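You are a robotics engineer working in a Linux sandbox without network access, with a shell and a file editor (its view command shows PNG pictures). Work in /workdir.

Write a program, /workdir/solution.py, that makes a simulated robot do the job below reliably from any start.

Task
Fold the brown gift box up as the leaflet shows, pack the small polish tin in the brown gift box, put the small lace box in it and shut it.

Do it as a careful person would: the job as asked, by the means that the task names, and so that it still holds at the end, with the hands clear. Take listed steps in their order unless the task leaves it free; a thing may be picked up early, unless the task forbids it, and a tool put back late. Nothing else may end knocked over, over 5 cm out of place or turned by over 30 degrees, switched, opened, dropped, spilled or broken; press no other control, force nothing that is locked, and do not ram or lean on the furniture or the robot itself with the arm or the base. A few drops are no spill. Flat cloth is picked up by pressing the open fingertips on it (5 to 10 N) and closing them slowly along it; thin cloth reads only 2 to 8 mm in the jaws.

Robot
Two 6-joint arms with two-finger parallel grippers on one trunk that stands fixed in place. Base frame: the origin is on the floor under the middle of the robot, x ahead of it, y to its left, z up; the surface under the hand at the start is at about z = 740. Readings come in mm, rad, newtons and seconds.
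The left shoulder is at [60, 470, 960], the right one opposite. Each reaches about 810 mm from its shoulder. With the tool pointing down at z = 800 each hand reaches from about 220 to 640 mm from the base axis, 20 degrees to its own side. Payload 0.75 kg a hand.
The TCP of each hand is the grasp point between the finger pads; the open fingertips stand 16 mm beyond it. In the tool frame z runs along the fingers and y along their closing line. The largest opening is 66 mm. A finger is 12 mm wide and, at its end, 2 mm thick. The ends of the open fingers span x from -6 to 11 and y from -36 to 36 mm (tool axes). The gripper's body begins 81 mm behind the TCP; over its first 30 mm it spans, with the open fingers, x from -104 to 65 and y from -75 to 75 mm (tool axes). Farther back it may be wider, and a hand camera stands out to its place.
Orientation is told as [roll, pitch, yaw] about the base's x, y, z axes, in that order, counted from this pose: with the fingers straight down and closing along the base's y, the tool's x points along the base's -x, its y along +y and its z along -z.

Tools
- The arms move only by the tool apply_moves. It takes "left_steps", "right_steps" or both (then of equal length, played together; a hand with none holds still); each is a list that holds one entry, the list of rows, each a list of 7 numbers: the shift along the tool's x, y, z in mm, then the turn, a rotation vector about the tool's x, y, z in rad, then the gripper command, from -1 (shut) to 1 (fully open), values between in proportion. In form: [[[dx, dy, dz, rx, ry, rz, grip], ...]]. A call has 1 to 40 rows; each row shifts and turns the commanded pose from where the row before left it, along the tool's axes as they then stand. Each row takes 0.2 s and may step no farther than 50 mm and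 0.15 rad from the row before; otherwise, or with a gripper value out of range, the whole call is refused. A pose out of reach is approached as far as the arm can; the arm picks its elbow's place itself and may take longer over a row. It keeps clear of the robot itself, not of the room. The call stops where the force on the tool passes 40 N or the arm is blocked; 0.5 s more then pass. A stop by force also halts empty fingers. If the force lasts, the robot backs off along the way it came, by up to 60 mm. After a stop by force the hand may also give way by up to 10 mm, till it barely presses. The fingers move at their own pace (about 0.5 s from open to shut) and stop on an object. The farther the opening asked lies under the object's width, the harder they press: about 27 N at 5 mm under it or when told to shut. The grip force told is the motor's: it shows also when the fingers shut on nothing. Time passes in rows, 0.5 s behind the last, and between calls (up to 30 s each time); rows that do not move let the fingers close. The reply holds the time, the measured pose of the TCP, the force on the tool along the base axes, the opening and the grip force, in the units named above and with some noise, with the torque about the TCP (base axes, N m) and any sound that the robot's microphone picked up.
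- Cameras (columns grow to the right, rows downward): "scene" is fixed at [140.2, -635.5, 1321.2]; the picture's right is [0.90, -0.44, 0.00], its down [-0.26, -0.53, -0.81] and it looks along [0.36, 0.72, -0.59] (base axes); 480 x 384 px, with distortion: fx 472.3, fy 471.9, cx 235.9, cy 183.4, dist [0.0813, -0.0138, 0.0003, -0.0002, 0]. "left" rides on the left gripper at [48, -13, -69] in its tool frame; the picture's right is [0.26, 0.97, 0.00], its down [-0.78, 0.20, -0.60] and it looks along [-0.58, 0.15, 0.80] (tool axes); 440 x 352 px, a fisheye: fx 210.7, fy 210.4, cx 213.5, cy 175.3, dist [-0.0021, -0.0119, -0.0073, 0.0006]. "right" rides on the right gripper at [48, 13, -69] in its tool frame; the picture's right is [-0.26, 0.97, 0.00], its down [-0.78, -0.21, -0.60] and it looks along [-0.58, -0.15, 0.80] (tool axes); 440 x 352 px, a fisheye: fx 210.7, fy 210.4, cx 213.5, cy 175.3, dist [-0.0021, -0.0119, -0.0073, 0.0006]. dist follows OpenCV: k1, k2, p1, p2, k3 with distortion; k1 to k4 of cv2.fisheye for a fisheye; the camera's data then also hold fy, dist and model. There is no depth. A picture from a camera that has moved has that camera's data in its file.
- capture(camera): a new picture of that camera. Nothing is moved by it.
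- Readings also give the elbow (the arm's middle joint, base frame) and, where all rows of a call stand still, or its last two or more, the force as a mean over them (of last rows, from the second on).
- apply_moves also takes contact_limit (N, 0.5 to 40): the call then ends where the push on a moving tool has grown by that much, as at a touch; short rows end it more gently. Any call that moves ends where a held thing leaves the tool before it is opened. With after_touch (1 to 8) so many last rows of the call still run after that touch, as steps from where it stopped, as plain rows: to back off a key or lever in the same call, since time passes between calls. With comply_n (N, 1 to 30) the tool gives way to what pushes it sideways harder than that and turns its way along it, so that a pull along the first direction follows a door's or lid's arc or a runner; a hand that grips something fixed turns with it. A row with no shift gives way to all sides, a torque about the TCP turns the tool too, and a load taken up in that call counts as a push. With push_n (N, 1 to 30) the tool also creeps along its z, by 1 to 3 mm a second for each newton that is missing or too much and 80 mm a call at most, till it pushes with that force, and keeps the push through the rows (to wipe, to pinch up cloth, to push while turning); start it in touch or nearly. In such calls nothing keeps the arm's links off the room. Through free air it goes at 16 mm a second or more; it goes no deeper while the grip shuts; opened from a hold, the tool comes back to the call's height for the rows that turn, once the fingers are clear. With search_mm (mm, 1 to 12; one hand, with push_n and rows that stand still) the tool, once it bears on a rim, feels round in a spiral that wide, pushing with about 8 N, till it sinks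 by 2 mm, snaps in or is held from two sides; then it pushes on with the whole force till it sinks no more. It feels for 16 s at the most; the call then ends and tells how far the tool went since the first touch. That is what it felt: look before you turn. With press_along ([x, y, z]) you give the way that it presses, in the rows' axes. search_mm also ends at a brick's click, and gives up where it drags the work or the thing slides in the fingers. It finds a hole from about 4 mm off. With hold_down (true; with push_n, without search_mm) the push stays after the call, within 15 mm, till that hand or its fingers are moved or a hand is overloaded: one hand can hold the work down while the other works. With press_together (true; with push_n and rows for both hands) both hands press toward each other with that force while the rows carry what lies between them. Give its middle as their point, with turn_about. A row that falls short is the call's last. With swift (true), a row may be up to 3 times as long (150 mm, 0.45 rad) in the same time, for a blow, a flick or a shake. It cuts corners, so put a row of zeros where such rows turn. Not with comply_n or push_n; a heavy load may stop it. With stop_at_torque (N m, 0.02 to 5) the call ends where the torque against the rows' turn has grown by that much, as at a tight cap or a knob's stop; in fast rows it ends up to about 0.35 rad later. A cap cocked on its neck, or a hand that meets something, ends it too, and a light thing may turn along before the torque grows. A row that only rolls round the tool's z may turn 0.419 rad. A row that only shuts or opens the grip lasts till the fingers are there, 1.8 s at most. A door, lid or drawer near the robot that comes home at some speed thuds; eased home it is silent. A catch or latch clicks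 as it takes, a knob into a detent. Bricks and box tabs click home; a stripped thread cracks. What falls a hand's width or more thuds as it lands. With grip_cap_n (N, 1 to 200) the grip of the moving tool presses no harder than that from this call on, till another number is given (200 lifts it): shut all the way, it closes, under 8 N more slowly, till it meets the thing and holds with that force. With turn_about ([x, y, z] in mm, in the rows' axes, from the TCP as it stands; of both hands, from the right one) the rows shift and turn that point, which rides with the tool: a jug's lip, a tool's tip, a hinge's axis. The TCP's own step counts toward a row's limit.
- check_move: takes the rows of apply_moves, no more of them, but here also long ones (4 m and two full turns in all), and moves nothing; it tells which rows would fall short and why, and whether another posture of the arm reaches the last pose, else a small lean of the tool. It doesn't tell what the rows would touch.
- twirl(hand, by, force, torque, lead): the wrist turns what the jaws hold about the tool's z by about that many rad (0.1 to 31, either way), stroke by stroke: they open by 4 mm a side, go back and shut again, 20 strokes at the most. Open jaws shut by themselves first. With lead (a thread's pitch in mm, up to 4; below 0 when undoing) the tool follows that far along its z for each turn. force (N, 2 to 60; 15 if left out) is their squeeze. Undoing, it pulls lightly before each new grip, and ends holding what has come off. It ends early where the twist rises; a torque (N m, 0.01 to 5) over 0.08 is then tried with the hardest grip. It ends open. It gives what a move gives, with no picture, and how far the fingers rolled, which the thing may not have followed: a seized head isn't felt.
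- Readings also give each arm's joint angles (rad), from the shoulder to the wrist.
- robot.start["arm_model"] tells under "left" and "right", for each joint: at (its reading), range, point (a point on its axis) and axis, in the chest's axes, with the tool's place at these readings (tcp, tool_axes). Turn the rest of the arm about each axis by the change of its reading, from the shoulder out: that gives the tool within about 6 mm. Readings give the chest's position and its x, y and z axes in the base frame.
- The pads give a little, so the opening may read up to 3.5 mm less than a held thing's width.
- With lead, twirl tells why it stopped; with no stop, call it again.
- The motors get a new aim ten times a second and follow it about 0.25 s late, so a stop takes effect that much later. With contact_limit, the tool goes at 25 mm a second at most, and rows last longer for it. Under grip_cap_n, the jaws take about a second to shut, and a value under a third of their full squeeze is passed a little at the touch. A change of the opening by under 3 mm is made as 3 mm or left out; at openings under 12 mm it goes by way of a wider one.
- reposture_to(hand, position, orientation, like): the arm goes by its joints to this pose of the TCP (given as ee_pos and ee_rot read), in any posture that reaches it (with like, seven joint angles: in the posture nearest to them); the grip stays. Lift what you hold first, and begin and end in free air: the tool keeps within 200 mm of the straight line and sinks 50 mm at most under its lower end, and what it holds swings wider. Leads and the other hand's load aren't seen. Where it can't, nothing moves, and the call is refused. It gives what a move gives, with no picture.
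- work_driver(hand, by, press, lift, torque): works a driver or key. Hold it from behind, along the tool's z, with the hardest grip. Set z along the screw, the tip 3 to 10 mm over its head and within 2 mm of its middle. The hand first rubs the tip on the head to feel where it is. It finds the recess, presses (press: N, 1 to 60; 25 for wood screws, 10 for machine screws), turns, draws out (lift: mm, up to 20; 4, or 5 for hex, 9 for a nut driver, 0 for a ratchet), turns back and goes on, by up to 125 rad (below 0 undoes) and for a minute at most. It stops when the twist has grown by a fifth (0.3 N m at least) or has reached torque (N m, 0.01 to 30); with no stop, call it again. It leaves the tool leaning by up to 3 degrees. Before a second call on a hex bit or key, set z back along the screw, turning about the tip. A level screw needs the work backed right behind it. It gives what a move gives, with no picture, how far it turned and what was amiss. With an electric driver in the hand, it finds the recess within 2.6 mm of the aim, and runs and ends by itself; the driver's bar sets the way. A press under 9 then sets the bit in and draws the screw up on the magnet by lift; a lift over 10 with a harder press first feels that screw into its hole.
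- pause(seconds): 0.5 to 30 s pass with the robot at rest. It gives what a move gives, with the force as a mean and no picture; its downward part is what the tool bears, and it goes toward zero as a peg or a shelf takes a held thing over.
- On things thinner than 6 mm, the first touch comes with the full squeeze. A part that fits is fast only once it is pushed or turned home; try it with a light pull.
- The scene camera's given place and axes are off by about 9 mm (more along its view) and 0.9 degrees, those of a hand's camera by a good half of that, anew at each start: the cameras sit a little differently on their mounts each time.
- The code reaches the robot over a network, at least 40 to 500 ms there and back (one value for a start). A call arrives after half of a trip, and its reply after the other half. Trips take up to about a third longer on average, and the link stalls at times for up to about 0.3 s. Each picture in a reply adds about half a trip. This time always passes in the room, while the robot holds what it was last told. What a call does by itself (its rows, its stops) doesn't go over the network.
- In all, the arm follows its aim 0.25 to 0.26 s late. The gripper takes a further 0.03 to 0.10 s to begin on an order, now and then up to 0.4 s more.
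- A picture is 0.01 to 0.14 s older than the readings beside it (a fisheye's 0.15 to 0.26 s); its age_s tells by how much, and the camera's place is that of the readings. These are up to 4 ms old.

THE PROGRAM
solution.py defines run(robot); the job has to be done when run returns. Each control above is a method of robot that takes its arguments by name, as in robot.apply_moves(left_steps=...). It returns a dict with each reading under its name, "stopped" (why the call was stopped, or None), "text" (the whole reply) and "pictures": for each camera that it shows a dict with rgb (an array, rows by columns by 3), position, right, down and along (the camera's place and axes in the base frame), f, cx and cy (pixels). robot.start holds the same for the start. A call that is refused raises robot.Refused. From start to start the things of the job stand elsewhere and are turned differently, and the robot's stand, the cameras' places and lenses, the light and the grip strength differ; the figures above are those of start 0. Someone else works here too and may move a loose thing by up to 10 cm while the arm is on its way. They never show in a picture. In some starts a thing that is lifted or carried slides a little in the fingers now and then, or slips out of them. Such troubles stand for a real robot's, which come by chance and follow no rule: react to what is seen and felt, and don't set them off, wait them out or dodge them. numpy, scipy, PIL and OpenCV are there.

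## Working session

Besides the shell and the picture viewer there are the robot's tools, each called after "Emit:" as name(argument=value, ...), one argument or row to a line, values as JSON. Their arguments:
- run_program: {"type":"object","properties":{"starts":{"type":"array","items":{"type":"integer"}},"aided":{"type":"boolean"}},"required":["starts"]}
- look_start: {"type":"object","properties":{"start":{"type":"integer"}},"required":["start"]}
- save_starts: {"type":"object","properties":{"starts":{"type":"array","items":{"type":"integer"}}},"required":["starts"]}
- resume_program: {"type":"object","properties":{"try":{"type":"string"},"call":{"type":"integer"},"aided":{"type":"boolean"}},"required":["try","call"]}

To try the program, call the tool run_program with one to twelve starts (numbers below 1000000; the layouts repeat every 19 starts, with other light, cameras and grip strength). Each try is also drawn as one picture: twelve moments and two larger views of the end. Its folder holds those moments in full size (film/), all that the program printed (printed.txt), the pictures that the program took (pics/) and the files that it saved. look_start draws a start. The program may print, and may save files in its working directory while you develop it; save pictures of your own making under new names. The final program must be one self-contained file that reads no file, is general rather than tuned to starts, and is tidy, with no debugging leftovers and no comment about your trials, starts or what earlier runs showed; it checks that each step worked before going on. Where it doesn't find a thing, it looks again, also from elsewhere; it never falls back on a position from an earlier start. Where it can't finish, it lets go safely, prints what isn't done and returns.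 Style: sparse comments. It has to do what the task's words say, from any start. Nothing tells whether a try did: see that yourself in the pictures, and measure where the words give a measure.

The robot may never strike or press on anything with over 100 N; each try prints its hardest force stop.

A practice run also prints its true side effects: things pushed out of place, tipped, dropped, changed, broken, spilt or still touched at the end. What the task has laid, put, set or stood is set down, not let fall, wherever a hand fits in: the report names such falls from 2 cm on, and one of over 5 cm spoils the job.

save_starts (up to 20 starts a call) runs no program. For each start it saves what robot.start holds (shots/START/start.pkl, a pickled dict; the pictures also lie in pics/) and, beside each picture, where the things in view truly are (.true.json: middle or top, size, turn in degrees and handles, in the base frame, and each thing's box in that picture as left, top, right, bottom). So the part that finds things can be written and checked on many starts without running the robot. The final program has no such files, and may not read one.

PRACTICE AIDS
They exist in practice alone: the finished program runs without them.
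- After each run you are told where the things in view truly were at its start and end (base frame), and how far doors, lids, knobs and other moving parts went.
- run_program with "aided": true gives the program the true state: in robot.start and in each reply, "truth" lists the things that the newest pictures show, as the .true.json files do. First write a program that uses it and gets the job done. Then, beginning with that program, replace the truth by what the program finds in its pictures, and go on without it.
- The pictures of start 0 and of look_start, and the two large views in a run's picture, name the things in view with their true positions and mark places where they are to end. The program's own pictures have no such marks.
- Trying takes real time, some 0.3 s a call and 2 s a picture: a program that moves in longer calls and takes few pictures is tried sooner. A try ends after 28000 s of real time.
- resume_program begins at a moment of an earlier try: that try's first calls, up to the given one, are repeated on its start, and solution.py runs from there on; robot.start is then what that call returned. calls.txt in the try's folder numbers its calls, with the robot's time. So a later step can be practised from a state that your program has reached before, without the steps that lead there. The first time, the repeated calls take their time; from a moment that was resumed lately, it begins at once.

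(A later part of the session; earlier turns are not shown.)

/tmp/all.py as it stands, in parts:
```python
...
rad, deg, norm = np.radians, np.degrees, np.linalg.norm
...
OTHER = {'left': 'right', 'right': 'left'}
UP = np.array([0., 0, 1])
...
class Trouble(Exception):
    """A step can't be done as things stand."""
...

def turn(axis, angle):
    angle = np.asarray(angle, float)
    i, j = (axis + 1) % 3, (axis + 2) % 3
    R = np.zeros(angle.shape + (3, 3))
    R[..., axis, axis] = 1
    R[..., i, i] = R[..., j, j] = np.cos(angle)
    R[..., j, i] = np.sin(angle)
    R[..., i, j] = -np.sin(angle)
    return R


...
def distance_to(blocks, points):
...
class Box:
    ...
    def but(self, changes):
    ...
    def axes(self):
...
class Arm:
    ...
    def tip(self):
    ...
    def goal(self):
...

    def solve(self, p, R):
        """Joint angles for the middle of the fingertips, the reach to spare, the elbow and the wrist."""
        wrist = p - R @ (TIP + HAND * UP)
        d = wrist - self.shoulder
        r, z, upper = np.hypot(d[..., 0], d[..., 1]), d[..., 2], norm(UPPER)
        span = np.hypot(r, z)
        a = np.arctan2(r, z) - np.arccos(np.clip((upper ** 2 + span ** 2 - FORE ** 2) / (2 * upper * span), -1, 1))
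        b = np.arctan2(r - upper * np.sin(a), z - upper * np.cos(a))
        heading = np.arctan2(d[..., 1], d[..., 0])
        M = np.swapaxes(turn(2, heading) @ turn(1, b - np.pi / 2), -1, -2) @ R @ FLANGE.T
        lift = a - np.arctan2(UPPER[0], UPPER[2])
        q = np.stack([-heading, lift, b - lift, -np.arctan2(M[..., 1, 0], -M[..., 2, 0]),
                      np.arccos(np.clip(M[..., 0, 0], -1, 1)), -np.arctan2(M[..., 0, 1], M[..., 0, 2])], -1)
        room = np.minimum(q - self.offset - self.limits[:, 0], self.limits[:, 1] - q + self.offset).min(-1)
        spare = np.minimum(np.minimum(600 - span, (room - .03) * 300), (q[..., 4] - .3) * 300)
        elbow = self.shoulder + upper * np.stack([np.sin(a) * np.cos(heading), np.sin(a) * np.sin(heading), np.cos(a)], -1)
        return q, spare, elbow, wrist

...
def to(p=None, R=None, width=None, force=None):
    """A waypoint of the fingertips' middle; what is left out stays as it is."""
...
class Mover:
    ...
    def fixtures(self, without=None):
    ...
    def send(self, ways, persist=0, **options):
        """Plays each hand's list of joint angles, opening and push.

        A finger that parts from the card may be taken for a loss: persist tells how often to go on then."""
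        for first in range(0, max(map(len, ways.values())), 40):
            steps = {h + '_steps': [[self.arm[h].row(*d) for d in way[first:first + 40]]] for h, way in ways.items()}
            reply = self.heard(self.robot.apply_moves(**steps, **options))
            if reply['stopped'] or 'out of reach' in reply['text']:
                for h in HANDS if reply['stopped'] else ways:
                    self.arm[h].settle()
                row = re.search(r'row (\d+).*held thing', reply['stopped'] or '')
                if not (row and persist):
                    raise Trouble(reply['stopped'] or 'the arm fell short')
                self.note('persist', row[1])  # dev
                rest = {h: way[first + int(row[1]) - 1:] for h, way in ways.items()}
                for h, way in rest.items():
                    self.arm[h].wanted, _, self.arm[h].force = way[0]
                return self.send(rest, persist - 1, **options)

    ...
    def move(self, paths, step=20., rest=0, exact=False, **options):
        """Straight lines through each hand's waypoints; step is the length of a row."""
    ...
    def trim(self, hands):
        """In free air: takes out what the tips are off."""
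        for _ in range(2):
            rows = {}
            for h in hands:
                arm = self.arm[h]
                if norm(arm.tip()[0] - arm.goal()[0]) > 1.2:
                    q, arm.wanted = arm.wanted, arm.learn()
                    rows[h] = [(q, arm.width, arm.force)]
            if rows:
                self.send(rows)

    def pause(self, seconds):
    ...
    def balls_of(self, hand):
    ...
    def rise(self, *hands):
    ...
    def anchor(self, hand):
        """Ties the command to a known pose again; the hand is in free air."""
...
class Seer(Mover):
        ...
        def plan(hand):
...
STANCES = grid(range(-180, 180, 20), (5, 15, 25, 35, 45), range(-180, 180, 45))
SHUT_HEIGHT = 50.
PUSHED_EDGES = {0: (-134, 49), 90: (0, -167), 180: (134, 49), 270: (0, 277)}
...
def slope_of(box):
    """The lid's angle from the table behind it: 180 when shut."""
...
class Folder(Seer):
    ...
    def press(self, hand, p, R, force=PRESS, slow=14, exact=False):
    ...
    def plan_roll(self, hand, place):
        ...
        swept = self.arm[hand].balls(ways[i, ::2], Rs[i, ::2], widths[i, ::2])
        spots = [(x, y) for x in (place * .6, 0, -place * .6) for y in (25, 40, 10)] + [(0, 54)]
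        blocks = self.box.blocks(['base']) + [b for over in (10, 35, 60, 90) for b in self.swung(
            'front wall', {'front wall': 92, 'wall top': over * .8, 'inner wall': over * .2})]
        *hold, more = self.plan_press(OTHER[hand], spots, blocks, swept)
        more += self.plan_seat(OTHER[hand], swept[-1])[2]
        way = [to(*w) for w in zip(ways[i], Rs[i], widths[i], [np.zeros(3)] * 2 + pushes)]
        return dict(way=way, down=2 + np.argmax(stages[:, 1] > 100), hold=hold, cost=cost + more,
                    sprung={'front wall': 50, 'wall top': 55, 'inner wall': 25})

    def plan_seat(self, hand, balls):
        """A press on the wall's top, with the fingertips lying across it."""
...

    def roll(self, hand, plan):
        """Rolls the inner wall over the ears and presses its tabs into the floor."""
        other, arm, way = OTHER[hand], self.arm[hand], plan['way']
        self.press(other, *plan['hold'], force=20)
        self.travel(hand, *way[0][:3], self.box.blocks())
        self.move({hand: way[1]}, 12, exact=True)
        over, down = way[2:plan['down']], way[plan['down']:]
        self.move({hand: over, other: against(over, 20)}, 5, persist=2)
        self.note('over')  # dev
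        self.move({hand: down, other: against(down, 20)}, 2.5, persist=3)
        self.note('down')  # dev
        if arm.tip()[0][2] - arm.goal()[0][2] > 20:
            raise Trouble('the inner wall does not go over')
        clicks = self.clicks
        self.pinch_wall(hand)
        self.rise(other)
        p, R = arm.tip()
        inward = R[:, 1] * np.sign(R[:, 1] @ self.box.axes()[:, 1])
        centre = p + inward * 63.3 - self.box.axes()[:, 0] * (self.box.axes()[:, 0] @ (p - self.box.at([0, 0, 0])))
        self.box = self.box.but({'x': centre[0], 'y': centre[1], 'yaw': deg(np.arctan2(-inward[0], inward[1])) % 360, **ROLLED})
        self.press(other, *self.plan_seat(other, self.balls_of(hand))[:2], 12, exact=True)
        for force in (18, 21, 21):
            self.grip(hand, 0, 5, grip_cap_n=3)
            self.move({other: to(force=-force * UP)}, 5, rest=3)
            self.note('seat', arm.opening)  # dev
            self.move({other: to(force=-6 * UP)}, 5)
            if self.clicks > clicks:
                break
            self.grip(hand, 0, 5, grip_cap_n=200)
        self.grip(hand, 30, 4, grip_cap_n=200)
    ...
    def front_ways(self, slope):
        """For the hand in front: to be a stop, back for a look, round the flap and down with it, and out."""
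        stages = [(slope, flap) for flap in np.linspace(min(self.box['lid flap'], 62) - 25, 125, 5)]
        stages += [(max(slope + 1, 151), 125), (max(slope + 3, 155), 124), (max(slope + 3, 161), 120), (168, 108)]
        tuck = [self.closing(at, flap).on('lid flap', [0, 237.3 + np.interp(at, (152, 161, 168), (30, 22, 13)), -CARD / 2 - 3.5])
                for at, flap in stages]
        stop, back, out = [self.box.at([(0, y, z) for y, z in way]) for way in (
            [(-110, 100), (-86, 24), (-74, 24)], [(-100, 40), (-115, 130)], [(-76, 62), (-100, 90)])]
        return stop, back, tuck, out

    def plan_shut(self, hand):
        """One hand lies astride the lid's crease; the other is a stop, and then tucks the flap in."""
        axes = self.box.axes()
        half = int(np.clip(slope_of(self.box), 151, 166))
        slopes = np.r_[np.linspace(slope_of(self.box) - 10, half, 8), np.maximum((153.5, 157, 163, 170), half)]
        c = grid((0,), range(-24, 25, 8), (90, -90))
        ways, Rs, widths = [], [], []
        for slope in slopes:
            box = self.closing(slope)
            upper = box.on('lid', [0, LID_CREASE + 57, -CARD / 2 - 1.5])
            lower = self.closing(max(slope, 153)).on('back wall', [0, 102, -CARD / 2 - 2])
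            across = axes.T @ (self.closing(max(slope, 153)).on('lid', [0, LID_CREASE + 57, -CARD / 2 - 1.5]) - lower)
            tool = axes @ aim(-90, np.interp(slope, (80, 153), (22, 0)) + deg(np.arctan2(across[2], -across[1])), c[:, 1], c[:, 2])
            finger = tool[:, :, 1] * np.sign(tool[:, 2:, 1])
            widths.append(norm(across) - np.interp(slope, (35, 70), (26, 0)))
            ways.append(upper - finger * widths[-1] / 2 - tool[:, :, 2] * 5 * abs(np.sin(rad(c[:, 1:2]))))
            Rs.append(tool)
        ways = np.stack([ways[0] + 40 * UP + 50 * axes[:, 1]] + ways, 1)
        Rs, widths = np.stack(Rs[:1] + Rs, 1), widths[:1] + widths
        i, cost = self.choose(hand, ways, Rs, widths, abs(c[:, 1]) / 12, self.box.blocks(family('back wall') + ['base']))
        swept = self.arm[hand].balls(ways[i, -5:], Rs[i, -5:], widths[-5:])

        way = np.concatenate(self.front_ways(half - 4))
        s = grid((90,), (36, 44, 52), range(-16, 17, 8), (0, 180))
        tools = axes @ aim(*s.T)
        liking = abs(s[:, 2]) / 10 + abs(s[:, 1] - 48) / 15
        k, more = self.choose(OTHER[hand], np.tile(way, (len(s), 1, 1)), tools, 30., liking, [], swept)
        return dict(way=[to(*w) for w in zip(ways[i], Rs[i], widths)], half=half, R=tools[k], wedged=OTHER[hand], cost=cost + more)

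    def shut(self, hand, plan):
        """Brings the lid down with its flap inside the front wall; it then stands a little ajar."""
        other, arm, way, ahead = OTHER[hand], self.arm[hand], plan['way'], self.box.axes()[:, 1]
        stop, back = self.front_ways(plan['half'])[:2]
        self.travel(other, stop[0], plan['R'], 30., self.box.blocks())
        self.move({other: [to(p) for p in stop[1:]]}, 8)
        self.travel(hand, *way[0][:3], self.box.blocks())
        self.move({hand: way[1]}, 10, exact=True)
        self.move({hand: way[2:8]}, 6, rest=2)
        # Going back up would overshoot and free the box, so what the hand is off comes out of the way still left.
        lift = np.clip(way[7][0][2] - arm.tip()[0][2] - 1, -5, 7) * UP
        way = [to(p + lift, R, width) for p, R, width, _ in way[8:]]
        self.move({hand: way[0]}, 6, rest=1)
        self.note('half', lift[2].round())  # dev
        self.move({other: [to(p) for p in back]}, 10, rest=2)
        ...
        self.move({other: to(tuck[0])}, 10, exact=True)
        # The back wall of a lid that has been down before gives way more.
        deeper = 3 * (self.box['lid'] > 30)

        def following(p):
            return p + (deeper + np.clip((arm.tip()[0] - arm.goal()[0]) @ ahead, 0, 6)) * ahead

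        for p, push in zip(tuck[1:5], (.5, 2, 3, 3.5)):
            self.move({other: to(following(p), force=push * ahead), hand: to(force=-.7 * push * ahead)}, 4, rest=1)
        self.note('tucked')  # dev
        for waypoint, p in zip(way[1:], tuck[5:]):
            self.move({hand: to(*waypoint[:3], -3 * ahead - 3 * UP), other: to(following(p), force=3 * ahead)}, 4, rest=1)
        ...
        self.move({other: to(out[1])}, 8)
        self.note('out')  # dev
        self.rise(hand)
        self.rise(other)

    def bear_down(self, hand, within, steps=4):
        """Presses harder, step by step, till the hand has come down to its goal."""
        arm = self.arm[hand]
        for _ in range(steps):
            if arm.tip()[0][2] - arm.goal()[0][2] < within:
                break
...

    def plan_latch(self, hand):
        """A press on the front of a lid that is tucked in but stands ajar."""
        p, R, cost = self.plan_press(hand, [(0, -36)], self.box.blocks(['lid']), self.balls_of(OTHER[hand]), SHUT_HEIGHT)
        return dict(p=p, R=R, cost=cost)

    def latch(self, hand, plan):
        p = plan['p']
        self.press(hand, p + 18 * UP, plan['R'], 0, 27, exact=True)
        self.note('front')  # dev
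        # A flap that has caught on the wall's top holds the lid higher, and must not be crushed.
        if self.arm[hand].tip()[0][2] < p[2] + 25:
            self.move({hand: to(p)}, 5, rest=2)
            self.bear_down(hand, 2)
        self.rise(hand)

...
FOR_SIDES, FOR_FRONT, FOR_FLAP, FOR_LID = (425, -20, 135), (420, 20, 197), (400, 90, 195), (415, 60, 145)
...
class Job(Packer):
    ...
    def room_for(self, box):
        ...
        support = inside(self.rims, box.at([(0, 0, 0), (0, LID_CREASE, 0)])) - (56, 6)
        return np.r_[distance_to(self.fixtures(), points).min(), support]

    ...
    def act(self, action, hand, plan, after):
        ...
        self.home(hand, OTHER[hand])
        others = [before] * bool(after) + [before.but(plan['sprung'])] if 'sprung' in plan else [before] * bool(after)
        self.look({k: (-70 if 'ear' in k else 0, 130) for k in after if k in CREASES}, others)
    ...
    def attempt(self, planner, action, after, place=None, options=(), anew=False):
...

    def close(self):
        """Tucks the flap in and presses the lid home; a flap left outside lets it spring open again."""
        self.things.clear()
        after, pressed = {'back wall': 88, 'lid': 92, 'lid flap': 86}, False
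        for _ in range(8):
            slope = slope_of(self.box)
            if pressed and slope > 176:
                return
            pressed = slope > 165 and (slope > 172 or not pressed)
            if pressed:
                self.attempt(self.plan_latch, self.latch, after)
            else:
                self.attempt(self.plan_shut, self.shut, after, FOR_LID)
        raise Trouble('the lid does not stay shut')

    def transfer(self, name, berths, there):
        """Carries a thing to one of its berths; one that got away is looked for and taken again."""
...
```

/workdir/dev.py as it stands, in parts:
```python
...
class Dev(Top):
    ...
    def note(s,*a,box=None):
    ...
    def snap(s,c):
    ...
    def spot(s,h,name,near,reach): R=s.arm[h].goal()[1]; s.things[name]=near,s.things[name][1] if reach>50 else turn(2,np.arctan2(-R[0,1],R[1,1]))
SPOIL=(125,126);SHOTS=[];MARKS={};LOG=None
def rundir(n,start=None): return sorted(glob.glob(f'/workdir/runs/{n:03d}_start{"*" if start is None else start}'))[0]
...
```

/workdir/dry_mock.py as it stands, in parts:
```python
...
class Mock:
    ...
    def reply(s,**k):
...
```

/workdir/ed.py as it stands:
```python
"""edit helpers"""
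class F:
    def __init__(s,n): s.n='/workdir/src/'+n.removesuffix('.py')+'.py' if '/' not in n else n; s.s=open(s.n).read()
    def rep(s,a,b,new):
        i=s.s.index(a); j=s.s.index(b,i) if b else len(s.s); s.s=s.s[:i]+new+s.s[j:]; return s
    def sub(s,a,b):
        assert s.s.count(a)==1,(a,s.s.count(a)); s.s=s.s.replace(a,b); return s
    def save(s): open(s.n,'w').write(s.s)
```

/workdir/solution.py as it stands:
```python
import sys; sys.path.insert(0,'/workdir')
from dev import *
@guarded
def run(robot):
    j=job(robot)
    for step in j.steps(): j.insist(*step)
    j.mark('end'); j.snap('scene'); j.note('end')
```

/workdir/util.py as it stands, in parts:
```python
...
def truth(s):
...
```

```bash
cd /workdir; python3 - <<'EOF'
from ed import F
f=F('e_fold')
f.sub("SHUT_HEIGHT = 50.","SHUT_HEIGHT = 49.")
f.sub("""np.linspace(min(self.box['lid flap'], 62) - 25, 125, 5)]
        stages += [(max(slope + 1, 151), 125), (max(slope + 3, 155), 124), (max(slope + 3, 161), 120), (168, 108)]""",
"""np.linspace(min(self.box['lid flap'], 62) - 25, 119, 5)]
        stages += [(max(slope + 1, 151), 120), (max(slope + 3, 155), 121), (max(slope + 3, 161), 120), (168, 108)]""")
f.sub("def plan_shut(self, hand):","def plan_shut(self, hand, deeper):")
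f.sub("half=half, R=tools[k], wedged=OTHER[hand], cost=cost + more)","""half=half, deeper=deeper, R=tools[k], wedged=OTHER[hand],
                    sprung=[{'back wall': 52, 'lid': 52, 'lid flap': flap} for flap in (58, 78)], cost=cost + more)""")
f.sub("""        other, arm, way, ahead = OTHER[hand], self.arm[hand], plan['way'], self.box.axes()[:, 1]
        stop, back = self.front_ways(plan['half'])[:2]""","""        other, arm, way, ahead = OTHER[hand], self.arm[hand], plan['way'], self.box.axes()[:, 1]
        stop, back = self.front_ways(plan['half'])[:2]""")
f.sub("""        self.move({hand: way[1]}, 10, exact=True)
        self.move({hand: way[2:8]}, 6, rest=2)""","""        self.move({hand: way[1]}, 10, exact=self.box['lid'] < 30)
        self.move({hand: way[2:8]}, 6, rest=2)""")
f.sub("np.clip(way[7][0][2] - arm.tip()[0][2] - 1, -5, 7)","np.clip(-arm.astray()[2] - 1, -9, 7)")
f.rep("        # The back wall of a lid that has been down","        for p, push in zip(tuck[1:5]","""
        def following(p):
            return p + (plan['deeper'] + np.clip((arm.astray() - self.arm[other].astray()) @ ahead, -6, 6)) * ahead

""")
f.sub("""        self.note('out')  # dev
        self.rise(hand)""","""        self.note('out')  # dev
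        self.pause(10)
        self.note('dwelt')  # dev
        self.rise(hand)""")
f.sub("        self.note('tucked')  # dev\n","        self.note('tucked', (arm.astray() @ ahead).round(1), (self.arm[other].astray() @ ahead).round(1))  # dev\n        self.snap(other)  # dev\n")
f.sub("            self.note('down')  # dev\n        self.bear_down(hand, 4, 2)","            self.note('down', (arm.astray() @ ahead).round(1), (self.arm[other].astray() @ ahead).round(1))  # dev\n        self.bear_down(hand, 4, 2)")
f.sub("if arm.tip()[0][2] - arm.goal()[0][2] < within:","if arm.astray()[2] < within:")
f.sub("if arm.tip()[0][2] - arm.goal()[0][2] > 20:","if arm.astray()[2] > 20:")
f.sub("def plan_latch(self, hand):","def plan_latch(self, hand, lower):")
f.sub("        return dict(p=p, R=R, cost=cost)","        return dict(p=p, R=R, lower=lower, sprung=[{'back wall': 52, 'lid': 56, 'lid flap': 78}], cost=cost)")
f.sub("""        if self.arm[hand].tip()[0][2] < p[2] + 25:
            self.move({hand: to(p)}, 5, rest=2)
            self.bear_down(hand, 2)
""","""        if self.arm[hand].astray()[2] < 7:
            self.move({hand: to(p - plan['lower'] * UP)}, 5, rest=2)
            self.bear_down(hand, 2)
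            self.pause(6)
            self.note('pressed')  # dev
""")
f.sub("self.press(hand, p + 18 * UP, plan['R'], 0, 27, exact=True)","self.press(hand, p + 19 * UP, plan['R'], 0, 27, exact=True)")
f.sub("sprung={'front wall': 50, 'wall top': 55, 'inner wall': 25})","sprung=[{'front wall': 50, 'wall top': 55, 'inner wall': inner} for inner in (25, 65)])")
f.sub("""        self.press(other, *self.plan_seat(other, self.balls_of(hand))[:2], 12, exact=True)
""","""        self.reach_seat(other)
""")
f.sub("""    def roll(self, hand, plan):""","""    def reach_seat(self, hand):
        \"\"\"The robot may keep its arms farther apart than planned; then a roomier pose is tried.\"\"\"
        for gap in (0, 20, 40):
            p, R, _ = self.plan_seat(hand, self.balls_of(OTHER[hand]) + gap * np.r_[np.eye(3), -np.eye(3)][:, None])
            try:
                return self.press(hand, p, R, 12, exact=True)
            except Short:
                self.note('short')  # dev
                self.rise(hand)
                self.anchor(hand)
        raise Trouble('the hands are in each other\\'s way')

    def roll(self, hand, plan):""")
f.save()
f=F('a_geom')
f.sub('''def turn(axis, angle):''','''class Short(Trouble):
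    """An arm fell short of its goal, with no force on it."""


def turn(axis, angle):''').save()
f=F('b_arm')
f.sub('''    def solve(self, p, R):''','''    def astray(self):
        return self.tip()[0] - self.goal()[0]

    def solve(self, p, R):''').save()
f=F('c_move')
f.sub("raise Trouble(reply['stopped'] or 'the arm fell short')","raise Trouble(reply['stopped']) if reply['stopped'] else Short('the arm fell short')")
f.sub("if norm(arm.tip()[0] - arm.goal()[0]) > 1.2:","if norm(arm.astray()) > 1.2:").save()
f=F('g_job')
f.sub("others = [before] * bool(after) + [before.but(plan['sprung'])] if 'sprung' in plan else [before] * bool(after)","others = [before] * bool(after) + [before.but(angles) for angles in plan.get('sprung', ())]")
f.rep("    def close(self):","    def transfer(",'''    def close(self):
        """The lid springs open again if its flap is left outside, or is bent too far to spring against the wall."""
        self.things.clear()
        after, deeper = {'back wall': 88, 'lid': 92, 'lid flap': 86}, 0
        for _ in range(7):
            if slope_of(self.box) < 172:
                self.attempt(self.plan_shut, self.shut, after, FOR_LID, [[deeper]])
            for lower in (0, 2, 4):
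                if slope_of(self.box) > (172 if lower else 164):
                    self.attempt(self.plan_latch, self.latch, after, None, [[lower]])
                    if slope_of(self.box) > 178 - lower / 2:
                        return
            deeper += -4 if slope_of(self.box) < 150 and self.box['lid flap'] > 69 else 3
        raise Trouble('the lid does not stay shut')

''')
f.sub("""        return np.r_[distance_to(self.fixtures(), points).min(), support]""","""        sunk = [(R, middle - 60 * R[:, 2], half + 60 * UP) for R, middle, half in self.fixtures()]
        return np.r_[distance_to(sunk, points).min(), support]""")
f.save()
EOF
sed -i 's/^SPOIL=(125,126)/SPOIL=()/' dev.py; cat dry.py; cat mk.py; cat build.py; grep -n "MIDDLE" src/*.py
```

```text
"""kinematic dry run of solution.py: python3 dry.py [start]"""
import sys,os,runpy,time
os.environ['DRY']='1'
from util import load
import dev; from dev import *
from dry_mock import Mock
os.makedirs('/tmp/dry',exist_ok=True); os.chdir('/tmp/dry'); t=time.time()
runpy.run_path('/workdir/solution.py')['run'](Mock(int(sys.argv[1]) if len(sys.argv)>1 else 0)); print('dry ok',round(time.time()-t,1),'s')
"""python3 mk.py [run starts(comma list) 'mark' [nsteps [v]]] -> writes the dev solution.py"""
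import sys,pickle,glob
H="import sys; sys.path.insert(0,'/workdir')\nfrom dev import *\n@guarded\ndef run(robot):\n"
E="    j.mark('end'); j.snap('scene'); j.note('end')\n"
if len(sys.argv)<2:
    open('solution.py','w').write(H+"    j=job(robot)\n    for step in j.steps(): j.insist(*step)\n"+E)
else:
    RUN,key=int(sys.argv[1]),sys.argv[3]; import os; os.environ['DRY']='1'; from dev import *
    for start in map(int,sys.argv[2].split(',')):
        M=pickle.load(open(rundir(RUN,start)+'/marks.pkl','rb')); name=[k for k in M if key in k][0]
        print(name,'try',os.path.basename(rundir(RUN,start)),'call',pickle.loads(M[name])[1])
    k=[s[0] for s in Top.steps(Top.__new__(Top))].index(name); n=int(sys.argv[4]) if len(sys.argv)>4 else 99
    open('solution.py','w').write(H+f"    j=job(robot,{RUN},{name!r},robot.n if DRY else int(os.getcwd().split('start')[-1])); j.verbose={len(sys.argv)>5}\n    for step in j.steps()[{k}:{k+n}]: j.insist(*step)\n"+E)
"""src/*.py -> solution.py (self-contained, without the lines marked '# dev')"""
import glob
src=''.join(open(f).read() for f in sorted(glob.glob('/workdir/src/*.py')))
open('/workdir/solution.py','w').write(''.join(l for l in src.splitlines(True) if not l.rstrip().endswith('# dev')))
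src/d_see.py:245:MIDDLE = np.array([400, 0, TABLE])
src/d_see.py:339:    points = FLOOR_PLAN[(cv2.morphologyEx(odd, cv2.MORPH_OPEN, np.ones((3, 3))) > 0) & (norm(FLOOR_PLAN - MIDDLE, axis=-1) < 490)]
src/f_pack.py:31:        away = norm(places - onto_table(self.rims, MIDDLE, 70), axis=1)
src/g_job.py:258:            if norm(place - onto_table(self.rims, MIDDLE, 70)) < 200 or reach > 620:
```

Emit:
save_starts(
  starts=[1023,1042,1061,1080,1099,1118,1137,1156,1175,1194],
)

```text
shots/1023: start.pkl, pics/000_scene.true.json, pics/000_right.true.json, pics/000_left.true.json
shots/1042: start.pkl, pics/000_scene.true.json, pics/000_right.true.json, pics/000_left.true.json
shots/1061: start.pkl, pics/000_scene.true.json, pics/000_right.true.json, pics/000_left.true.json
shots/1080: start.pkl, pics/000_scene.true.json, pics/000_right.true.json, pics/000_left.true.json
shots/1099: start.pkl, pics/000_scene.true.json, pics/000_right.true.json, pics/000_left.true.json
shots/1118: start.pkl, pics/000_scene.true.json, pics/000_right.true.json, pics/000_left.true.json
shots/1137: start.pkl, pics/000_scene.true.json, pics/000_right.true.json, pics/000_left.true.json
shots/1156: start.pkl, pics/000_scene.true.json, pics/000_right.true.json, pics/000_left.true.json
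shots/1175: start.pkl, pics/000_scene.true.json, pics/000_right.true.json, pics/000_left.true.json
shots/1194: start.pkl, pics/000_scene.true.json, pics/000_right.true.json, pics/000_left.true.json
```

```bash
cd /workdir; python3 mk.py; OMP_NUM_THREADS=1 python3 dry.py 0 2>&1 | tail -22; python3 - <<'EOF'
from util import truth
import os
for n in sorted(int(d) for d in os.listdir('shots') if d.isdigit() and int(d)%19 in (8,16)):
    T=truth(n); b=T['brown gift box']
    print(n,n%19,[round(x) for x in b['centre'][:2]],round(b['yaw']%360),*[(k[6:10],[round(x) for x in T[k]['centre'][:2]]) for k in ('small polish tin','small lace box') if k in T])
EOF
```

```text
168 shift left [400.  90. 195.] 0.0 | 
175 do crease right 2.4 | 
== folding the lid flap call 193 t=0 cpu=41
193 do crease right 2.1 | 
== folding the left lid wing call 209 t=0 cpu=42
209 search 1 [415.  60. 145.] 2.8 | 
209 shift left [415.  60. 145.] 0.0 | 
216 do crease right 1.4 | 
== raising the back wall call 235 t=0 cpu=44
235 do raise_back left 1.1 | 
== packing the tin call 254 t=0 cpu=48
254 tin left 1.4 [ 37.   3. 180.   0.] | 
== packing the lace box call 266 t=0 cpu=50
266 lace box left 2.3 [-31.   3. 270.   0.] | 
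== shutting the box call 278 t=0 cpu=51
278 do shut right 2.4 | 
297 dwelt | 
301 do latch left 0.6 | 
306 pressed | 
== end call 309 t=0 cpu=51
309 end | 
dry ok 51.4 s
8 8 [418, -239] 143 ('poli', [519, 4]) ('lace', [620, -72])
16 16 [446, -213] 123 ('poli', [449, 9]) ('lace', [533, 60])
1015 8 [418, -239] 143 ('poli', [519, 4]) ('lace', [620, -72])
1023 16 [446, -213] 123 ('poli', [449, 9]) ('lace', [533, 60])
1034 8 [418, -239] 143 ('poli', [519, 4]) ('lace', [620, -72])
1042 16 [446, -213] 123 ('poli', [449, 9]) ('lace', [533, 60])
1053 8 [418, -239] 143 ('poli', [519, 4]) ('lace', [620, -72])
1061 16 [446, -213] 123 ('poli', [449, 9]) ('lace', [533, 60])
1072 8 [418, -239] 143 ('poli', [519, 4]) ('lace', [620, -72])
1080 16 [446, -213] 123 ('poli', [449, 9]) ('lace', [533, 60])
1091 8 [418, -239] 143 ('poli', [519, 4]) ('lace', [620, -72])
1099 16 [446, -213] 123 ('poli', [449, 9]) ('lace', [533, 60])
1110 8 [418, -239] 143 ('poli', [519, 5]) ('lace', [620, -71])
1118 16 [446, -213] 123 ('poli', [449, 9]) ('lace', [533, 60])
1129 8 [418, -239] 143 ('poli', [519, 4]) ('lace', [620, -72])
1137 16 [446, -213] 123 ('poli', [449, 9]) ('lace', [533, 60])
1148 8 [418, -239] 143 ('poli', [519, 4]) ('lace', [620, -72])
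1156 16 [446, -213] 123 ('poli', [449, 9]) ('lace', [533, 60])
1167 8 [418, -239] 143 ('poli', [519, 4]) ('lace', [620, -72])
1175 16 [446, -213] 123 ('poli', [449, 9]) ('lace', [533, 60])
1186 8 [418, -239] 143 ('poli', [519, 4]) ('lace', [620, -72])
1194 16 [447, -213] 123 ('poli', [449, 9]) ('lace', [533, 60])
```

Emit:
run_program(
  starts=[134,135,136,137,138,139,140,142,143,144,145,146],
  aided=true,
)

```text
start 134: the program ran to its end; ended at 1593 s after 451 calls; force stops 0; side effects: none; picture: runs/075_start134/film.png
truly, at the start (base frame, mm): brown gift box middle [440.0, -14.0, 741.0], turned -165.0 degrees; small polish tin middle [387.0, 274.0, 749.0], turned -74.0 degrees; brown gift box inside top [441.0, -15.0, 743.0], turned -165.0 degrees; small lace box middle [590.0, 243.0, 749.0], turned -89.0 degrees; brown gift box right side middle [333.0, -43.0, 741.0], turned to 0.0 degrees (shut 90.0, open 0.0); shoe cream jar middle [428.0, 405.0, 766.0], turned -85.0 degrees; shoe cream jar middle [513.0, 405.0, 766.0], turned -100.0 degrees; brown gift box right back ear middle [358.0, -130.0, 741.0], turned to 0.0 degrees (shut 90.0, open 0.0); brown gift box right front ear middle [309.0, 46.0, 741.0], turned to -0.0 degrees (shut 90.0, open 0.0); brown gift box back wall middle [464.0, -101.0, 741.0], turned to -0.0 degrees (shut 90.0, open 0.0); brown gift box front wall middle [416.0, 74.0, 741.0], turned to -0.0 degrees (shut 90.0, open 0.0); brown gift box wall top middle [409.0, 100.0, 741.0], turned to -0.0 degrees (shut 90.0, open 0.0); shoe cream jar middle [598.0, 405.0, 766.0], turned -70.0 degrees; brown gift box inner wall middle [401.0, 126.0, 741.0], turned to 0.0 degrees (shut 90.0, open 0.0); foot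 rest middle [453.0, 490.0, 753.0], turned 0.0 degrees; brown gift box right lid wing middle [392.0, -213.0, 741.0], turned to 0.0 degrees (shut 90.0, open 0.0)
truly, at the end (base frame, mm): brown gift box right side middle [358.0, 119.0, 766.0], turned to 91.5 degrees (shut 90.0, open 0.0); brown gift box back wall middle [399.0, 18.0, 766.0], turned to 87.6 degrees (shut 90.0, open 0.0); brown gift box wall top middle [464.0, 132.0, 790.0], turned to 88.0 degrees (shut 90.0, open 0.0); brown gift box lid middle [429.0, 71.0, 786.0], turned to 95.4 degrees (shut 90.0, open 0.0); brown gift box inner wall middle [462.0, 129.0, 766.0], turned to 91.1 degrees (shut 90.0, open 0.0); brown gift box front wall middle [466.0, 135.0, 766.0], turned to 89.4 degrees (shut 90.0, open 0.0); brown gift box left side middle [508.0, 34.0, 766.0], turned to 90.1 degrees (shut 90.0, open 0.0); shoe cream jar middle [428.0, 405.0, 766.0], turned -85.0 degrees; shoe cream jar middle [513.0, 405.0, 766.0], turned -100.0 degrees; foot rest middle [453.0, 490.0, 753.0], turned 0.0 degrees; shoe cream jar middle [598.0, 405.0, 766.0], turned -70.0 degrees; leaflet middle [744.0, -25.0, 873.0], turned -94.0 degrees
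truly, parts that move: brown gift box right side turns from 90 (shut) to 0 (open) degrees: 0 at the start, 0 to 160.5 on the way, 91.5 at the end; brown gift box right back ear turns from 90 (shut) to 0 (open) degrees: 0 at the start, -77.4 to 154.1 on the way, 89.5 at the end; brown gift box right front ear turns from 90 (shut) to 0 (open) degrees: -0 at the start, -77.5 to 155.1 on the way, 89.6 at the end; brown gift box back wall turns from 90 (shut) to 0 (open) degrees: -0 at the start, -2.5 to 90.6 on the way, 87.6 at the end; brown gift box front wall turns from 90 (shut) to 0 (open) degrees: -0 at the start, -0 to 90.6 on the way, 89.4 at the end; brown gift box wall top turns from 90 (shut) to 0 (open) degrees: -0 at the start, -0 to 97.3 on the way, 88 at the end; brown gift box inner wall turns from 90 (shut) to 0 (open) degrees: 0 at the start, 0 to 110.7 on the way, 91.1 at the end; brown gift box right lid wing turns from 90 (shut) to 0 (open) degrees: 0 at the start, 0 to 172 on the way, 102.9 at the end

start 135: the program ran to its end; ended at 1684 s after 492 calls; force stops 1, the hardest at 40 N; side effects: none; picture: runs/075_start135/film.png
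truly, at the start (base frame, mm): brown gift box middle [456.0, 42.0, 741.0], turned 150.0 degrees; small polish tin middle [344.0, 313.0, 749.0], turned -52.0 degrees; brown gift box inside top [456.0, 40.0, 743.0], turned 150.0 degrees; small lace box middle [524.0, 301.0, 749.0], turned -67.0 degrees; brown gift box right back ear middle [315.0, 20.0, 741.0], turned to 0.0 degrees (shut 90.0, open 0.0); brown gift box right lid wing middle [280.0, -62.0, 741.0], turned to 0.0 degrees (shut 90.0, open 0.0); brown gift box right side middle [361.0, 98.0, 741.0], turned to 0.0 degrees (shut 90.0, open 0.0); brown gift box back wall middle [410.0, -37.0, 741.0], turned to -0.0 degrees (shut 90.0, open 0.0); brown gift box lid middle [367.0, -110.0, 741.0], turned to -0.0 degrees (shut 90.0, open 0.0); brown gift box lid flap middle [326.0, -180.0, 741.0], turned to 0.0 degrees (shut 90.0, open 0.0); brown gift box right front ear middle [408.0, 177.0, 741.0], turned to -0.0 degrees (shut 90.0, open 0.0); brown gift box left lid wing middle [452.0, -163.0, 741.0], turned to 0.0 degrees (shut 90.0, open 0.0); brown gift box left back ear middle [506.0, -92.0, 741.0], turned to 0.0 degrees (shut 90.0, open 0.0); brown gift box front wall middle [502.0, 120.0, 741.0], turned to -0.0 degrees (shut 90.0, open 0.0); brown gift box left side middle [552.0, -14.0, 741.0], turned to 0.0 degrees (shut 90.0, open 0.0); brown gift box wall top middle [516.0, 144.0, 741.0], turned to -0.0 degrees (shut 90.0, open 0.0)
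truly, at the end (base frame, mm): brown gift box right lid wing middle [343.0, 98.0, 770.0], turned to 96.5 degrees (shut 90.0, open 0.0); brown gift box right side middle [341.0, 105.0, 766.0], turned to 90.4 degrees (shut 90.0, open 0.0); brown gift box wall top middle [448.0, 109.0, 790.0], turned to 86.2 degrees (shut 90.0, open 0.0); brown gift box back wall middle [374.0, 1.0, 766.0], turned to 87.5 degrees (shut 90.0, open 0.0); brown gift box lid middle [408.0, 51.0, 788.0], turned to 94.1 degrees (shut 90.0, open 0.0); brown gift box lid flap middle [443.0, 102.0, 766.0], turned to 85.6 degrees (shut 90.0, open 0.0); brown gift box inner wall middle [446.0, 106.0, 766.0], turned to 92.9 degrees (shut 90.0, open 0.0); brown gift box front wall middle [450.0, 112.0, 766.0], turned to 89.4 degrees (shut 90.0, open 0.0); brown gift box left side middle [483.0, 8.0, 766.0], turned to 90.4 degrees (shut 90.0, open 0.0); shoe cream jar middle [378.0, 455.0, 766.0], turned -85.0 degrees; shoe cream jar middle [463.0, 455.0, 766.0], turned -100.0 degrees; shoe cream jar middle [548.0, 455.0, 766.0], turned -70.0 degrees; foot rest middle [403.0, 540.0, 753.0], turned 0.0 degrees
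truly, parts that move: brown gift box right back ear turns from 90 (shut) to 0 (open) degrees: 0 at the start, -72.5 to 155 on the way, 89.4 at the end; brown gift box right lid wing turns from 90 (shut) to 0 (open) degrees: 0 at the start, 0 to 162.4 on the way, 96.5 at the end; brown gift box right side turns from 90 (shut) to 0 (open) degrees: 0 at the start, 0 to 158.9 on the way, 90.4 at the end; brown gift box back wall turns from 90 (shut) to 0 (open) degrees: -0 at the start, -1.9 to 90.6 on the way, 87.5 at the end; brown gift box lid turns from 90 (shut) to 0 (open) degrees: -0 at the start, -0.1 to 94.1 on the way, 94.1 at the end; brown gift box lid flap turns from 90 (shut) to 0 (open) degrees: 0 at the start, 0 to 114.6 on the way, 85.6 at the end; brown gift box right front ear turns from 90 (shut) to 0 (open) degrees: -0 at the start, -72.5 to 154.7 on the way, 89.6 at the end; brown gift box left lid wing turns from 90 (shut) to 0 (open) degrees: 0 at the start, 0 to 171.4 on the way, 101.8 at the end
lift_lid: stopped in row 6 (right hand): the force on the tool passed its limit at 40 N (the readings are from after the stop); the commanded pose is now the measured one

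start 136: the program ran to its end; ended at 1749 s after 487 calls; force stops 0; side effects: none; picture: runs/075_start136/film.png
truly, at the start (base frame, mm): brown gift box middle [388.0, 60.0, 741.0], turned -166.0 degrees; small polish tin middle [363.0, 293.0, 749.0], turned -92.0 degrees; brown gift box inside top [389.0, 58.0, 743.0], turned -166.0 degrees; small lace box middle [485.0, 304.0, 749.0], turned -83.0 degrees; shoe cream jar middle [378.0, 455.0, 766.0], turned -85.0 degrees; shoe cream jar middle [463.0, 455.0, 766.0], turned -100.0 degrees; brown gift box inner wall middle [354.0, 201.0, 741.0], turned to 0.0 degrees (shut 90.0, open 0.0); foot rest middle [403.0, 540.0, 753.0], turned 0.0 degrees; shoe cream jar middle [548.0, 455.0, 766.0], turned -70.0 degrees; brown gift box wall top middle [361.0, 175.0, 741.0], turned to -0.0 degrees (shut 90.0, open 0.0); brown gift box right back ear middle [302.0, -54.0, 741.0], turned to 0.0 degrees (shut 90.0, open 0.0); brown gift box right side middle [281.0, 34.0, 741.0], turned to 0.0 degrees (shut 90.0, open 0.0); brown gift box front wall middle [367.0, 148.0, 741.0], turned to -0.0 degrees (shut 90.0, open 0.0); brown gift box left front ear middle [474.0, 176.0, 741.0], turned to -0.0 degrees (shut 90.0, open 0.0); brown gift box right lid wing middle [334.0, -137.0, 741.0], turned to 0.0 degrees (shut 90.0, open 0.0); brown gift box back wall middle [410.0, -28.0, 741.0], turned to -0.0 degrees (shut 90.0, open 0.0)
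truly, at the end (base frame, mm): brown gift box middle [416.0, 63.0, 741.0], turned 145.0 degrees; brown gift box right side middle [345.0, 113.0, 766.0], turned to 90.2 degrees (shut 90.0, open 0.0); brown gift box right lid wing middle [349.0, 104.0, 769.0], turned to 102.7 degrees (shut 90.0, open 0.0); brown gift box back wall middle [377.0, 8.0, 766.0], turned to 87.6 degrees (shut 90.0, open 0.0); brown gift box wall top middle [452.0, 115.0, 790.0], turned to 88.2 degrees (shut 90.0, open 0.0); brown gift box lid middle [412.0, 57.0, 787.0], turned to 94.8 degrees (shut 90.0, open 0.0); brown gift box inner wall middle [450.0, 112.0, 766.0], turned to 90.9 degrees (shut 90.0, open 0.0); brown gift box front wall middle [454.0, 118.0, 766.0], turned to 89.4 degrees (shut 90.0, open 0.0); brown gift box left side middle [486.0, 13.0, 766.0], turned to 90.0 degrees (shut 90.0, open 0.0); shoe cream jar middle [378.0, 455.0, 766.0], turned -85.0 degrees; shoe cream jar middle [463.0, 455.0, 766.0], turned -100.0 degrees; shoe cream jar middle [548.0, 455.0, 766.0], turned -70.0 degrees; foot rest middle [403.0, 540.0, 753.0], turned 0.0 degrees
truly, parts that move: brown gift box inner wall turns from 90 (shut) to 0 (open) degrees: 0 at the start, 0 to 109.9 on the way, 90.9 at the end; brown gift box wall top turns from 90 (shut) to 0 (open) degrees: -0 at the start, -0 to 97.6 on the way, 88.2 at the end; brown gift box right back ear turns from 90 (shut) to 0 (open) degrees: 0 at the start, -76.3 to 155.1 on the way, 89.4 at the end; brown gift box right side turns from 90 (shut) to 0 (open) degrees: 0 at the start, 0 to 160.1 on the way, 90.2 at the end; brown gift box front wall turns from 90 (shut) to 0 (open) degrees: -0 at the start, -0 to 90.5 on the way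, 89.4 at the end; brown gift box left front ear turns from 90 (shut) to 0 (open) degrees: -0 at the start, -74.6 to 152.3 on the way, 89.6 at the end; brown gift box right lid wing turns from 90 (shut) to 0 (open) degrees: 0 at the start, 0 to 172 on the way, 102.7 at the end; brown gift box back wall turns from 90 (shut) to 0 (open) degrees: -0 at the start, -1.7 to 90.6 on the way, 87.6 at the end
crease: the arm fell short

start 137: the program ran to its end; ended at 1603 s after 467 calls; force stops 0; side effects: none; picture: runs/075_start137/film.png
truly, at the start (base frame, mm): brown gift box middle [420.0, 23.0, 741.0], turned -155.0 degrees; small polish tin middle [380.0, 321.0, 749.0], turned -64.0 degrees; brown gift box inside top [420.0, 22.0, 743.0], turned -155.0 degrees; small lace box middle [484.0, 240.0, 749.0], turned -116.0 degrees; brown gift box right side middle [319.0, -23.0, 741.0], turned to 0.0 degrees (shut 90.0, open 0.0); brown gift box right back ear middle [357.0, -105.0, 741.0], turned to 0.0 degrees (shut 90.0, open 0.0); brown gift box back wall middle [457.0, -59.0, 741.0], turned to -0.0 degrees (shut 90.0, open 0.0); brown gift box right front ear middle [281.0, 62.0, 741.0], turned to -0.0 degrees (shut 90.0, open 0.0); brown gift box front wall middle [382.0, 106.0, 741.0], turned to -0.0 degrees (shut 90.0, open 0.0); brown gift box wall top middle [371.0, 131.0, 741.0], turned to -0.0 degrees (shut 90.0, open 0.0); brown gift box right lid wing middle [403.0, -181.0, 741.0], turned to 0.0 degrees (shut 90.0, open 0.0); brown gift box lid middle [493.0, -137.0, 741.0], turned to -0.0 degrees (shut 90.0, open 0.0); brown gift box inner wall middle [359.0, 155.0, 741.0], turned to -0.0 degrees (shut 90.0, open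 0.0); shoe cream jar middle [378.0, 455.0, 766.0], turned -85.0 degrees; brown gift box left side middle [520.0, 69.0, 741.0], turned to 0.0 degrees (shut 90.0, open 0.0); brown gift box left back ear middle [558.0, -13.0, 741.0], turned to 0.0 degrees (shut 90.0, open 0.0)
truly, at the end (base frame, mm): brown gift box right side middle [343.0, 109.0, 766.0], turned to 91.0 degrees (shut 90.0, open 0.0); brown gift box back wall middle [375.0, 4.0, 766.0], turned to 87.6 degrees (shut 90.0, open 0.0); brown gift box lid middle [410.0, 53.0, 787.0], turned to 94.9 degrees (shut 90.0, open 0.0); brown gift box wall top middle [450.0, 111.0, 790.0], turned to 86.4 degrees (shut 90.0, open 0.0); brown gift box inner wall middle [448.0, 108.0, 766.0], turned to 92.7 degrees (shut 90.0, open 0.0); brown gift box front wall middle [452.0, 114.0, 766.0], turned to 89.4 degrees (shut 90.0, open 0.0); brown gift box left side middle [485.0, 9.0, 766.0], turned to 90.1 degrees (shut 90.0, open 0.0); shoe cream jar middle [378.0, 455.0, 766.0], turned -85.0 degrees; shoe cream jar middle [463.0, 455.0, 766.0], turned -100.0 degrees; shoe cream jar middle [548.0, 455.0, 766.0], turned -70.0 degrees; leaflet middle [713.0, 155.0, 873.0], turned -86.0 degrees
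truly, parts that move: brown gift box right side turns from 90 (shut) to 0 (open) degrees: 0 at the start, 0 to 158.9 on the way, 91 at the end; brown gift box right back ear turns from 90 (shut) to 0 (open) degrees: 0 at the start, -72.5 to 155.6 on the way, 89.5 at the end; brown gift box back wall turns from 90 (shut) to 0 (open) degrees: -0 at the start, -1.9 to 90.6 on the way, 87.6 at the end; brown gift box right front ear turns from 90 (shut) to 0 (open) degrees: -0 at the start, -72.6 to 156.2 on the way, 89.6 at the end; brown gift box front wall turns from 90 (shut) to 0 (open) degrees: -0 at the start, -0 to 90.5 on the way, 89.4 at the end; brown gift box wall top turns from 90 (shut) to 0 (open) degrees: -0 at the start, -0 to 97.6 on the way, 86.4 at the end; brown gift box right lid wing turns from 90 (shut) to 0 (open) degrees: 0 at the start, 0 to 172 on the way, 102.8 at the end; brown gift box lid turns from 90 (shut) to 0 (open) degrees: -0 at the start, -1.1 to 94.9 on the way, 94.9 at the end

start 138: the program ran to its end; ended at 1593 s after 448 calls; force stops 0; side effects: none; picture: runs/075_start138/film.png
truly, at the start (base frame, mm): brown gift box middle [435.0, 24.0, 741.0], turned -176.0 degrees; small polish tin middle [440.0, 277.0, 749.0], turned -92.0 degrees; brown gift box inside top [435.0, 22.0, 743.0], turned -176.0 degrees; small lace box middle [554.0, 217.0, 749.0], turned -96.0 degrees; brown gift box right back ear middle [331.0, -74.0, 741.0], turned to 0.0 degrees (shut 90.0, open 0.0); brown gift box right side middle [324.0, 16.0, 741.0], turned to -0.0 degrees (shut 90.0, open 0.0); brown gift box back wall middle [441.0, -67.0, 741.0], turned to -0.0 degrees (shut 90.0, open 0.0); brown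 gift box right lid wing middle [348.0, -162.0, 741.0], turned to 0.0 degrees (shut 90.0, open 0.0); brown gift box lid middle [447.0, -152.0, 741.0], turned to -0.0 degrees (shut 90.0, open 0.0); brown gift box right front ear middle [318.0, 108.0, 741.0], turned to -0.0 degrees (shut 90.0, open 0.0); brown gift box front wall middle [428.0, 114.0, 741.0], turned to -0.0 degrees (shut 90.0, open 0.0); brown gift box left back ear middle [551.0, -58.0, 741.0], turned to 0.0 degrees (shut 90.0, open 0.0); brown gift box lid flap middle [453.0, -233.0, 741.0], turned to 0.0 degrees (shut 90.0, open 0.0); brown gift box wall top middle [426.0, 142.0, 741.0], turned to -0.0 degrees (shut 90.0, open 0.0); brown gift box left side middle [545.0, 32.0, 741.0], turned to 0.0 degrees (shut 90.0, open 0.0); brown gift box left lid wing middle [547.0, -147.0, 741.0], turned to 0.0 degrees (shut 90.0, open 0.0)
truly, at the end (base frame, mm): brown gift box right side middle [342.0, 103.0, 766.0], turned to 89.7 degrees (shut 90.0, open 0.0); brown gift box right lid wing middle [346.0, 94.0, 768.0], turned to 100.1 degrees (shut 90.0, open 0.0); brown gift box back wall middle [374.0, -2.0, 766.0], turned to 87.6 degrees (shut 90.0, open 0.0); brown gift box wall top middle [450.0, 104.0, 790.0], turned to 86.9 degrees (shut 90.0, open 0.0); brown gift box lid middle [409.0, 47.0, 786.0], turned to 95.4 degrees (shut 90.0, open 0.0); brown gift box inner wall middle [448.0, 101.0, 766.0], turned to 92.2 degrees (shut 90.0, open 0.0); brown gift box front wall middle [452.0, 107.0, 766.0], turned to 89.4 degrees (shut 90.0, open 0.0); brown gift box left side middle [483.0, 2.0, 766.0], turned to 89.7 degrees (shut 90.0, open 0.0); shoe cream jar middle [513.0, 455.0, 766.0], turned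 -100.0 degrees
truly, parts that move: brown gift box right back ear turns from 90 (shut) to 0 (open) degrees: 0 at the start, -74.6 to 154.5 on the way, 89.6 at the end; brown gift box right side turns from 90 (shut) to 0 (open) degrees: -0 at the start, -0 to 159.6 on the way, 89.7 at the end; brown gift box back wall turns from 90 (shut) to 0 (open) degrees: -0 at the start, -2 to 90.6 on the way, 87.6 at the end; brown gift box right lid wing turns from 90 (shut) to 0 (open) degrees: 0 at the start, 0 to 167.9 on the way, 100.1 at the end; brown gift box lid turns from 90 (shut) to 0 (open) degrees: -0 at the start, -0.9 to 95.4 on the way, 95.4 at the end; brown gift box right front ear turns from 90 (shut) to 0 (open) degrees: -0 at the start, -74.6 to 155.5 on the way, 89.6 at the end; brown gift box front wall turns from 90 (shut) to 0 (open) degrees: -0 at the start, -0 to 90.5 on the way, 89.4 at the end; brown gift box left back ear turns from 90 (shut) to 0 (open) degrees: 0 at the start, -27.9 to 154.3 on the way, 89.5 at the end

start 139: the program ran to its end; ended at 1496 s after 465 calls; force stops 0; side effects: none; picture: runs/075_start139/film.png
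truly, at the start (base frame, mm): brown gift box middle [440.0, 1.0, 741.0], turned 143.0 degrees; small polish tin middle [395.0, 284.0, 749.0], turned -99.0 degrees; brown gift box inside top [439.0, 0.0, 743.0], turned 143.0 degrees; small lace box middle [555.0, 215.0, 749.0], turned -98.0 degrees; brown gift box back wall middle [386.0, -72.0, 741.0], turned to -0.0 degrees (shut 90.0, open 0.0); shoe cream jar middle [428.0, 405.0, 766.0], turned -85.0 degrees; brown gift box lid middle [335.0, -140.0, 741.0], turned to -0.0 degrees (shut 90.0, open 0.0); brown gift box right back ear middle [298.0, -5.0, 741.0], turned to 0.0 degrees (shut 90.0, open 0.0); brown gift box right lid wing middle [253.0, -83.0, 741.0], turned to 0.0 degrees (shut 90.0, open 0.0); brown gift box right side middle [352.0, 67.0, 741.0], turned to 0.0 degrees (shut 90.0, open 0.0); brown gift box left back ear middle [475.0, -137.0, 741.0], turned to 0.0 degrees (shut 90.0, open 0.0); brown gift box left lid wing middle [413.0, -202.0, 741.0], turned to 0.0 degrees (shut 90.0, open 0.0); brown gift box lid flap middle [286.0, -205.0, 741.0], turned to 0.0 degrees (shut 90.0, open 0.0); brown gift box right front ear middle [407.0, 141.0, 741.0], turned to -0.0 degrees (shut 90.0, open 0.0); shoe cream jar middle [513.0, 405.0, 766.0], turned -100.0 degrees; brown gift box left side middle [529.0, -65.0, 741.0], turned to -0.0 degrees (shut 90.0, open 0.0)
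truly, at the end (base frame, mm): brown gift box right side middle [347.0, 113.0, 766.0], turned to 89.8 degrees (shut 90.0, open 0.0); brown gift box right lid wing middle [351.0, 104.0, 769.0], turned to 102.9 degrees (shut 90.0, open 0.0); brown gift box back wall middle [378.0, 8.0, 766.0], turned to 87.6 degrees (shut 90.0, open 0.0); brown gift box wall top middle [454.0, 115.0, 790.0], turned to 86.2 degrees (shut 90.0, open 0.0); brown gift box lid middle [414.0, 58.0, 786.0], turned to 95.4 degrees (shut 90.0, open 0.0); brown gift box inner wall middle [452.0, 112.0, 766.0], turned to 93.0 degrees (shut 90.0, open 0.0); brown gift box front wall middle [456.0, 118.0, 766.0], turned to 89.4 degrees (shut 90.0, open 0.0); brown gift box left side middle [488.0, 13.0, 766.0], turned to 90.3 degrees (shut 90.0, open 0.0); shoe cream jar middle [428.0, 405.0, 766.0], turned -85.0 degrees; shoe cream jar middle [513.0, 405.0, 766.0], turned -100.0 degrees; foot rest middle [453.0, 490.0, 753.0], turned 0.0 degrees; shoe cream jar middle [598.0, 405.0, 766.0], turned -70.0 degrees
truly, parts that move: brown gift box back wall turns from 90 (shut) to 0 (open) degrees: -0 at the start, -2.5 to 90.6 on the way, 87.6 at the end; brown gift box lid turns from 90 (shut) to 0 (open) degrees: -0 at the start, -0.1 to 95.4 on the way, 95.4 at the end; brown gift box right back ear turns from 90 (shut) to 0 (open) degrees: 0 at the start, -72.2 to 154.5 on the way, 89.4 at the end; brown gift box right lid wing turns from 90 (shut) to 0 (open) degrees: 0 at the start, 0 to 172 on the way, 102.9 at the end; brown gift box right side turns from 90 (shut) to 0 (open) degrees: 0 at the start, 0 to 158.8 on the way, 89.8 at the end; brown gift box left back ear turns from 90 (shut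) to 0 (open) degrees: 0 at the start, -45.3 to 152.5 on the way, 89.5 at the end; brown gift box left lid wing turns from 90 (shut) to 0 (open) degrees: 0 at the start, 0 to 172 on the way, 102.8 at the end; brown gift box lid flap turns from 90 (shut) to 0 (open) degrees: 0 at the start, 0 to 126.6 on the way, 84.3 at the end

start 140: the program ran to its end; ended at 1605 s after 466 calls; force stops 0; side effects: none; picture: runs/075_start140/film.png
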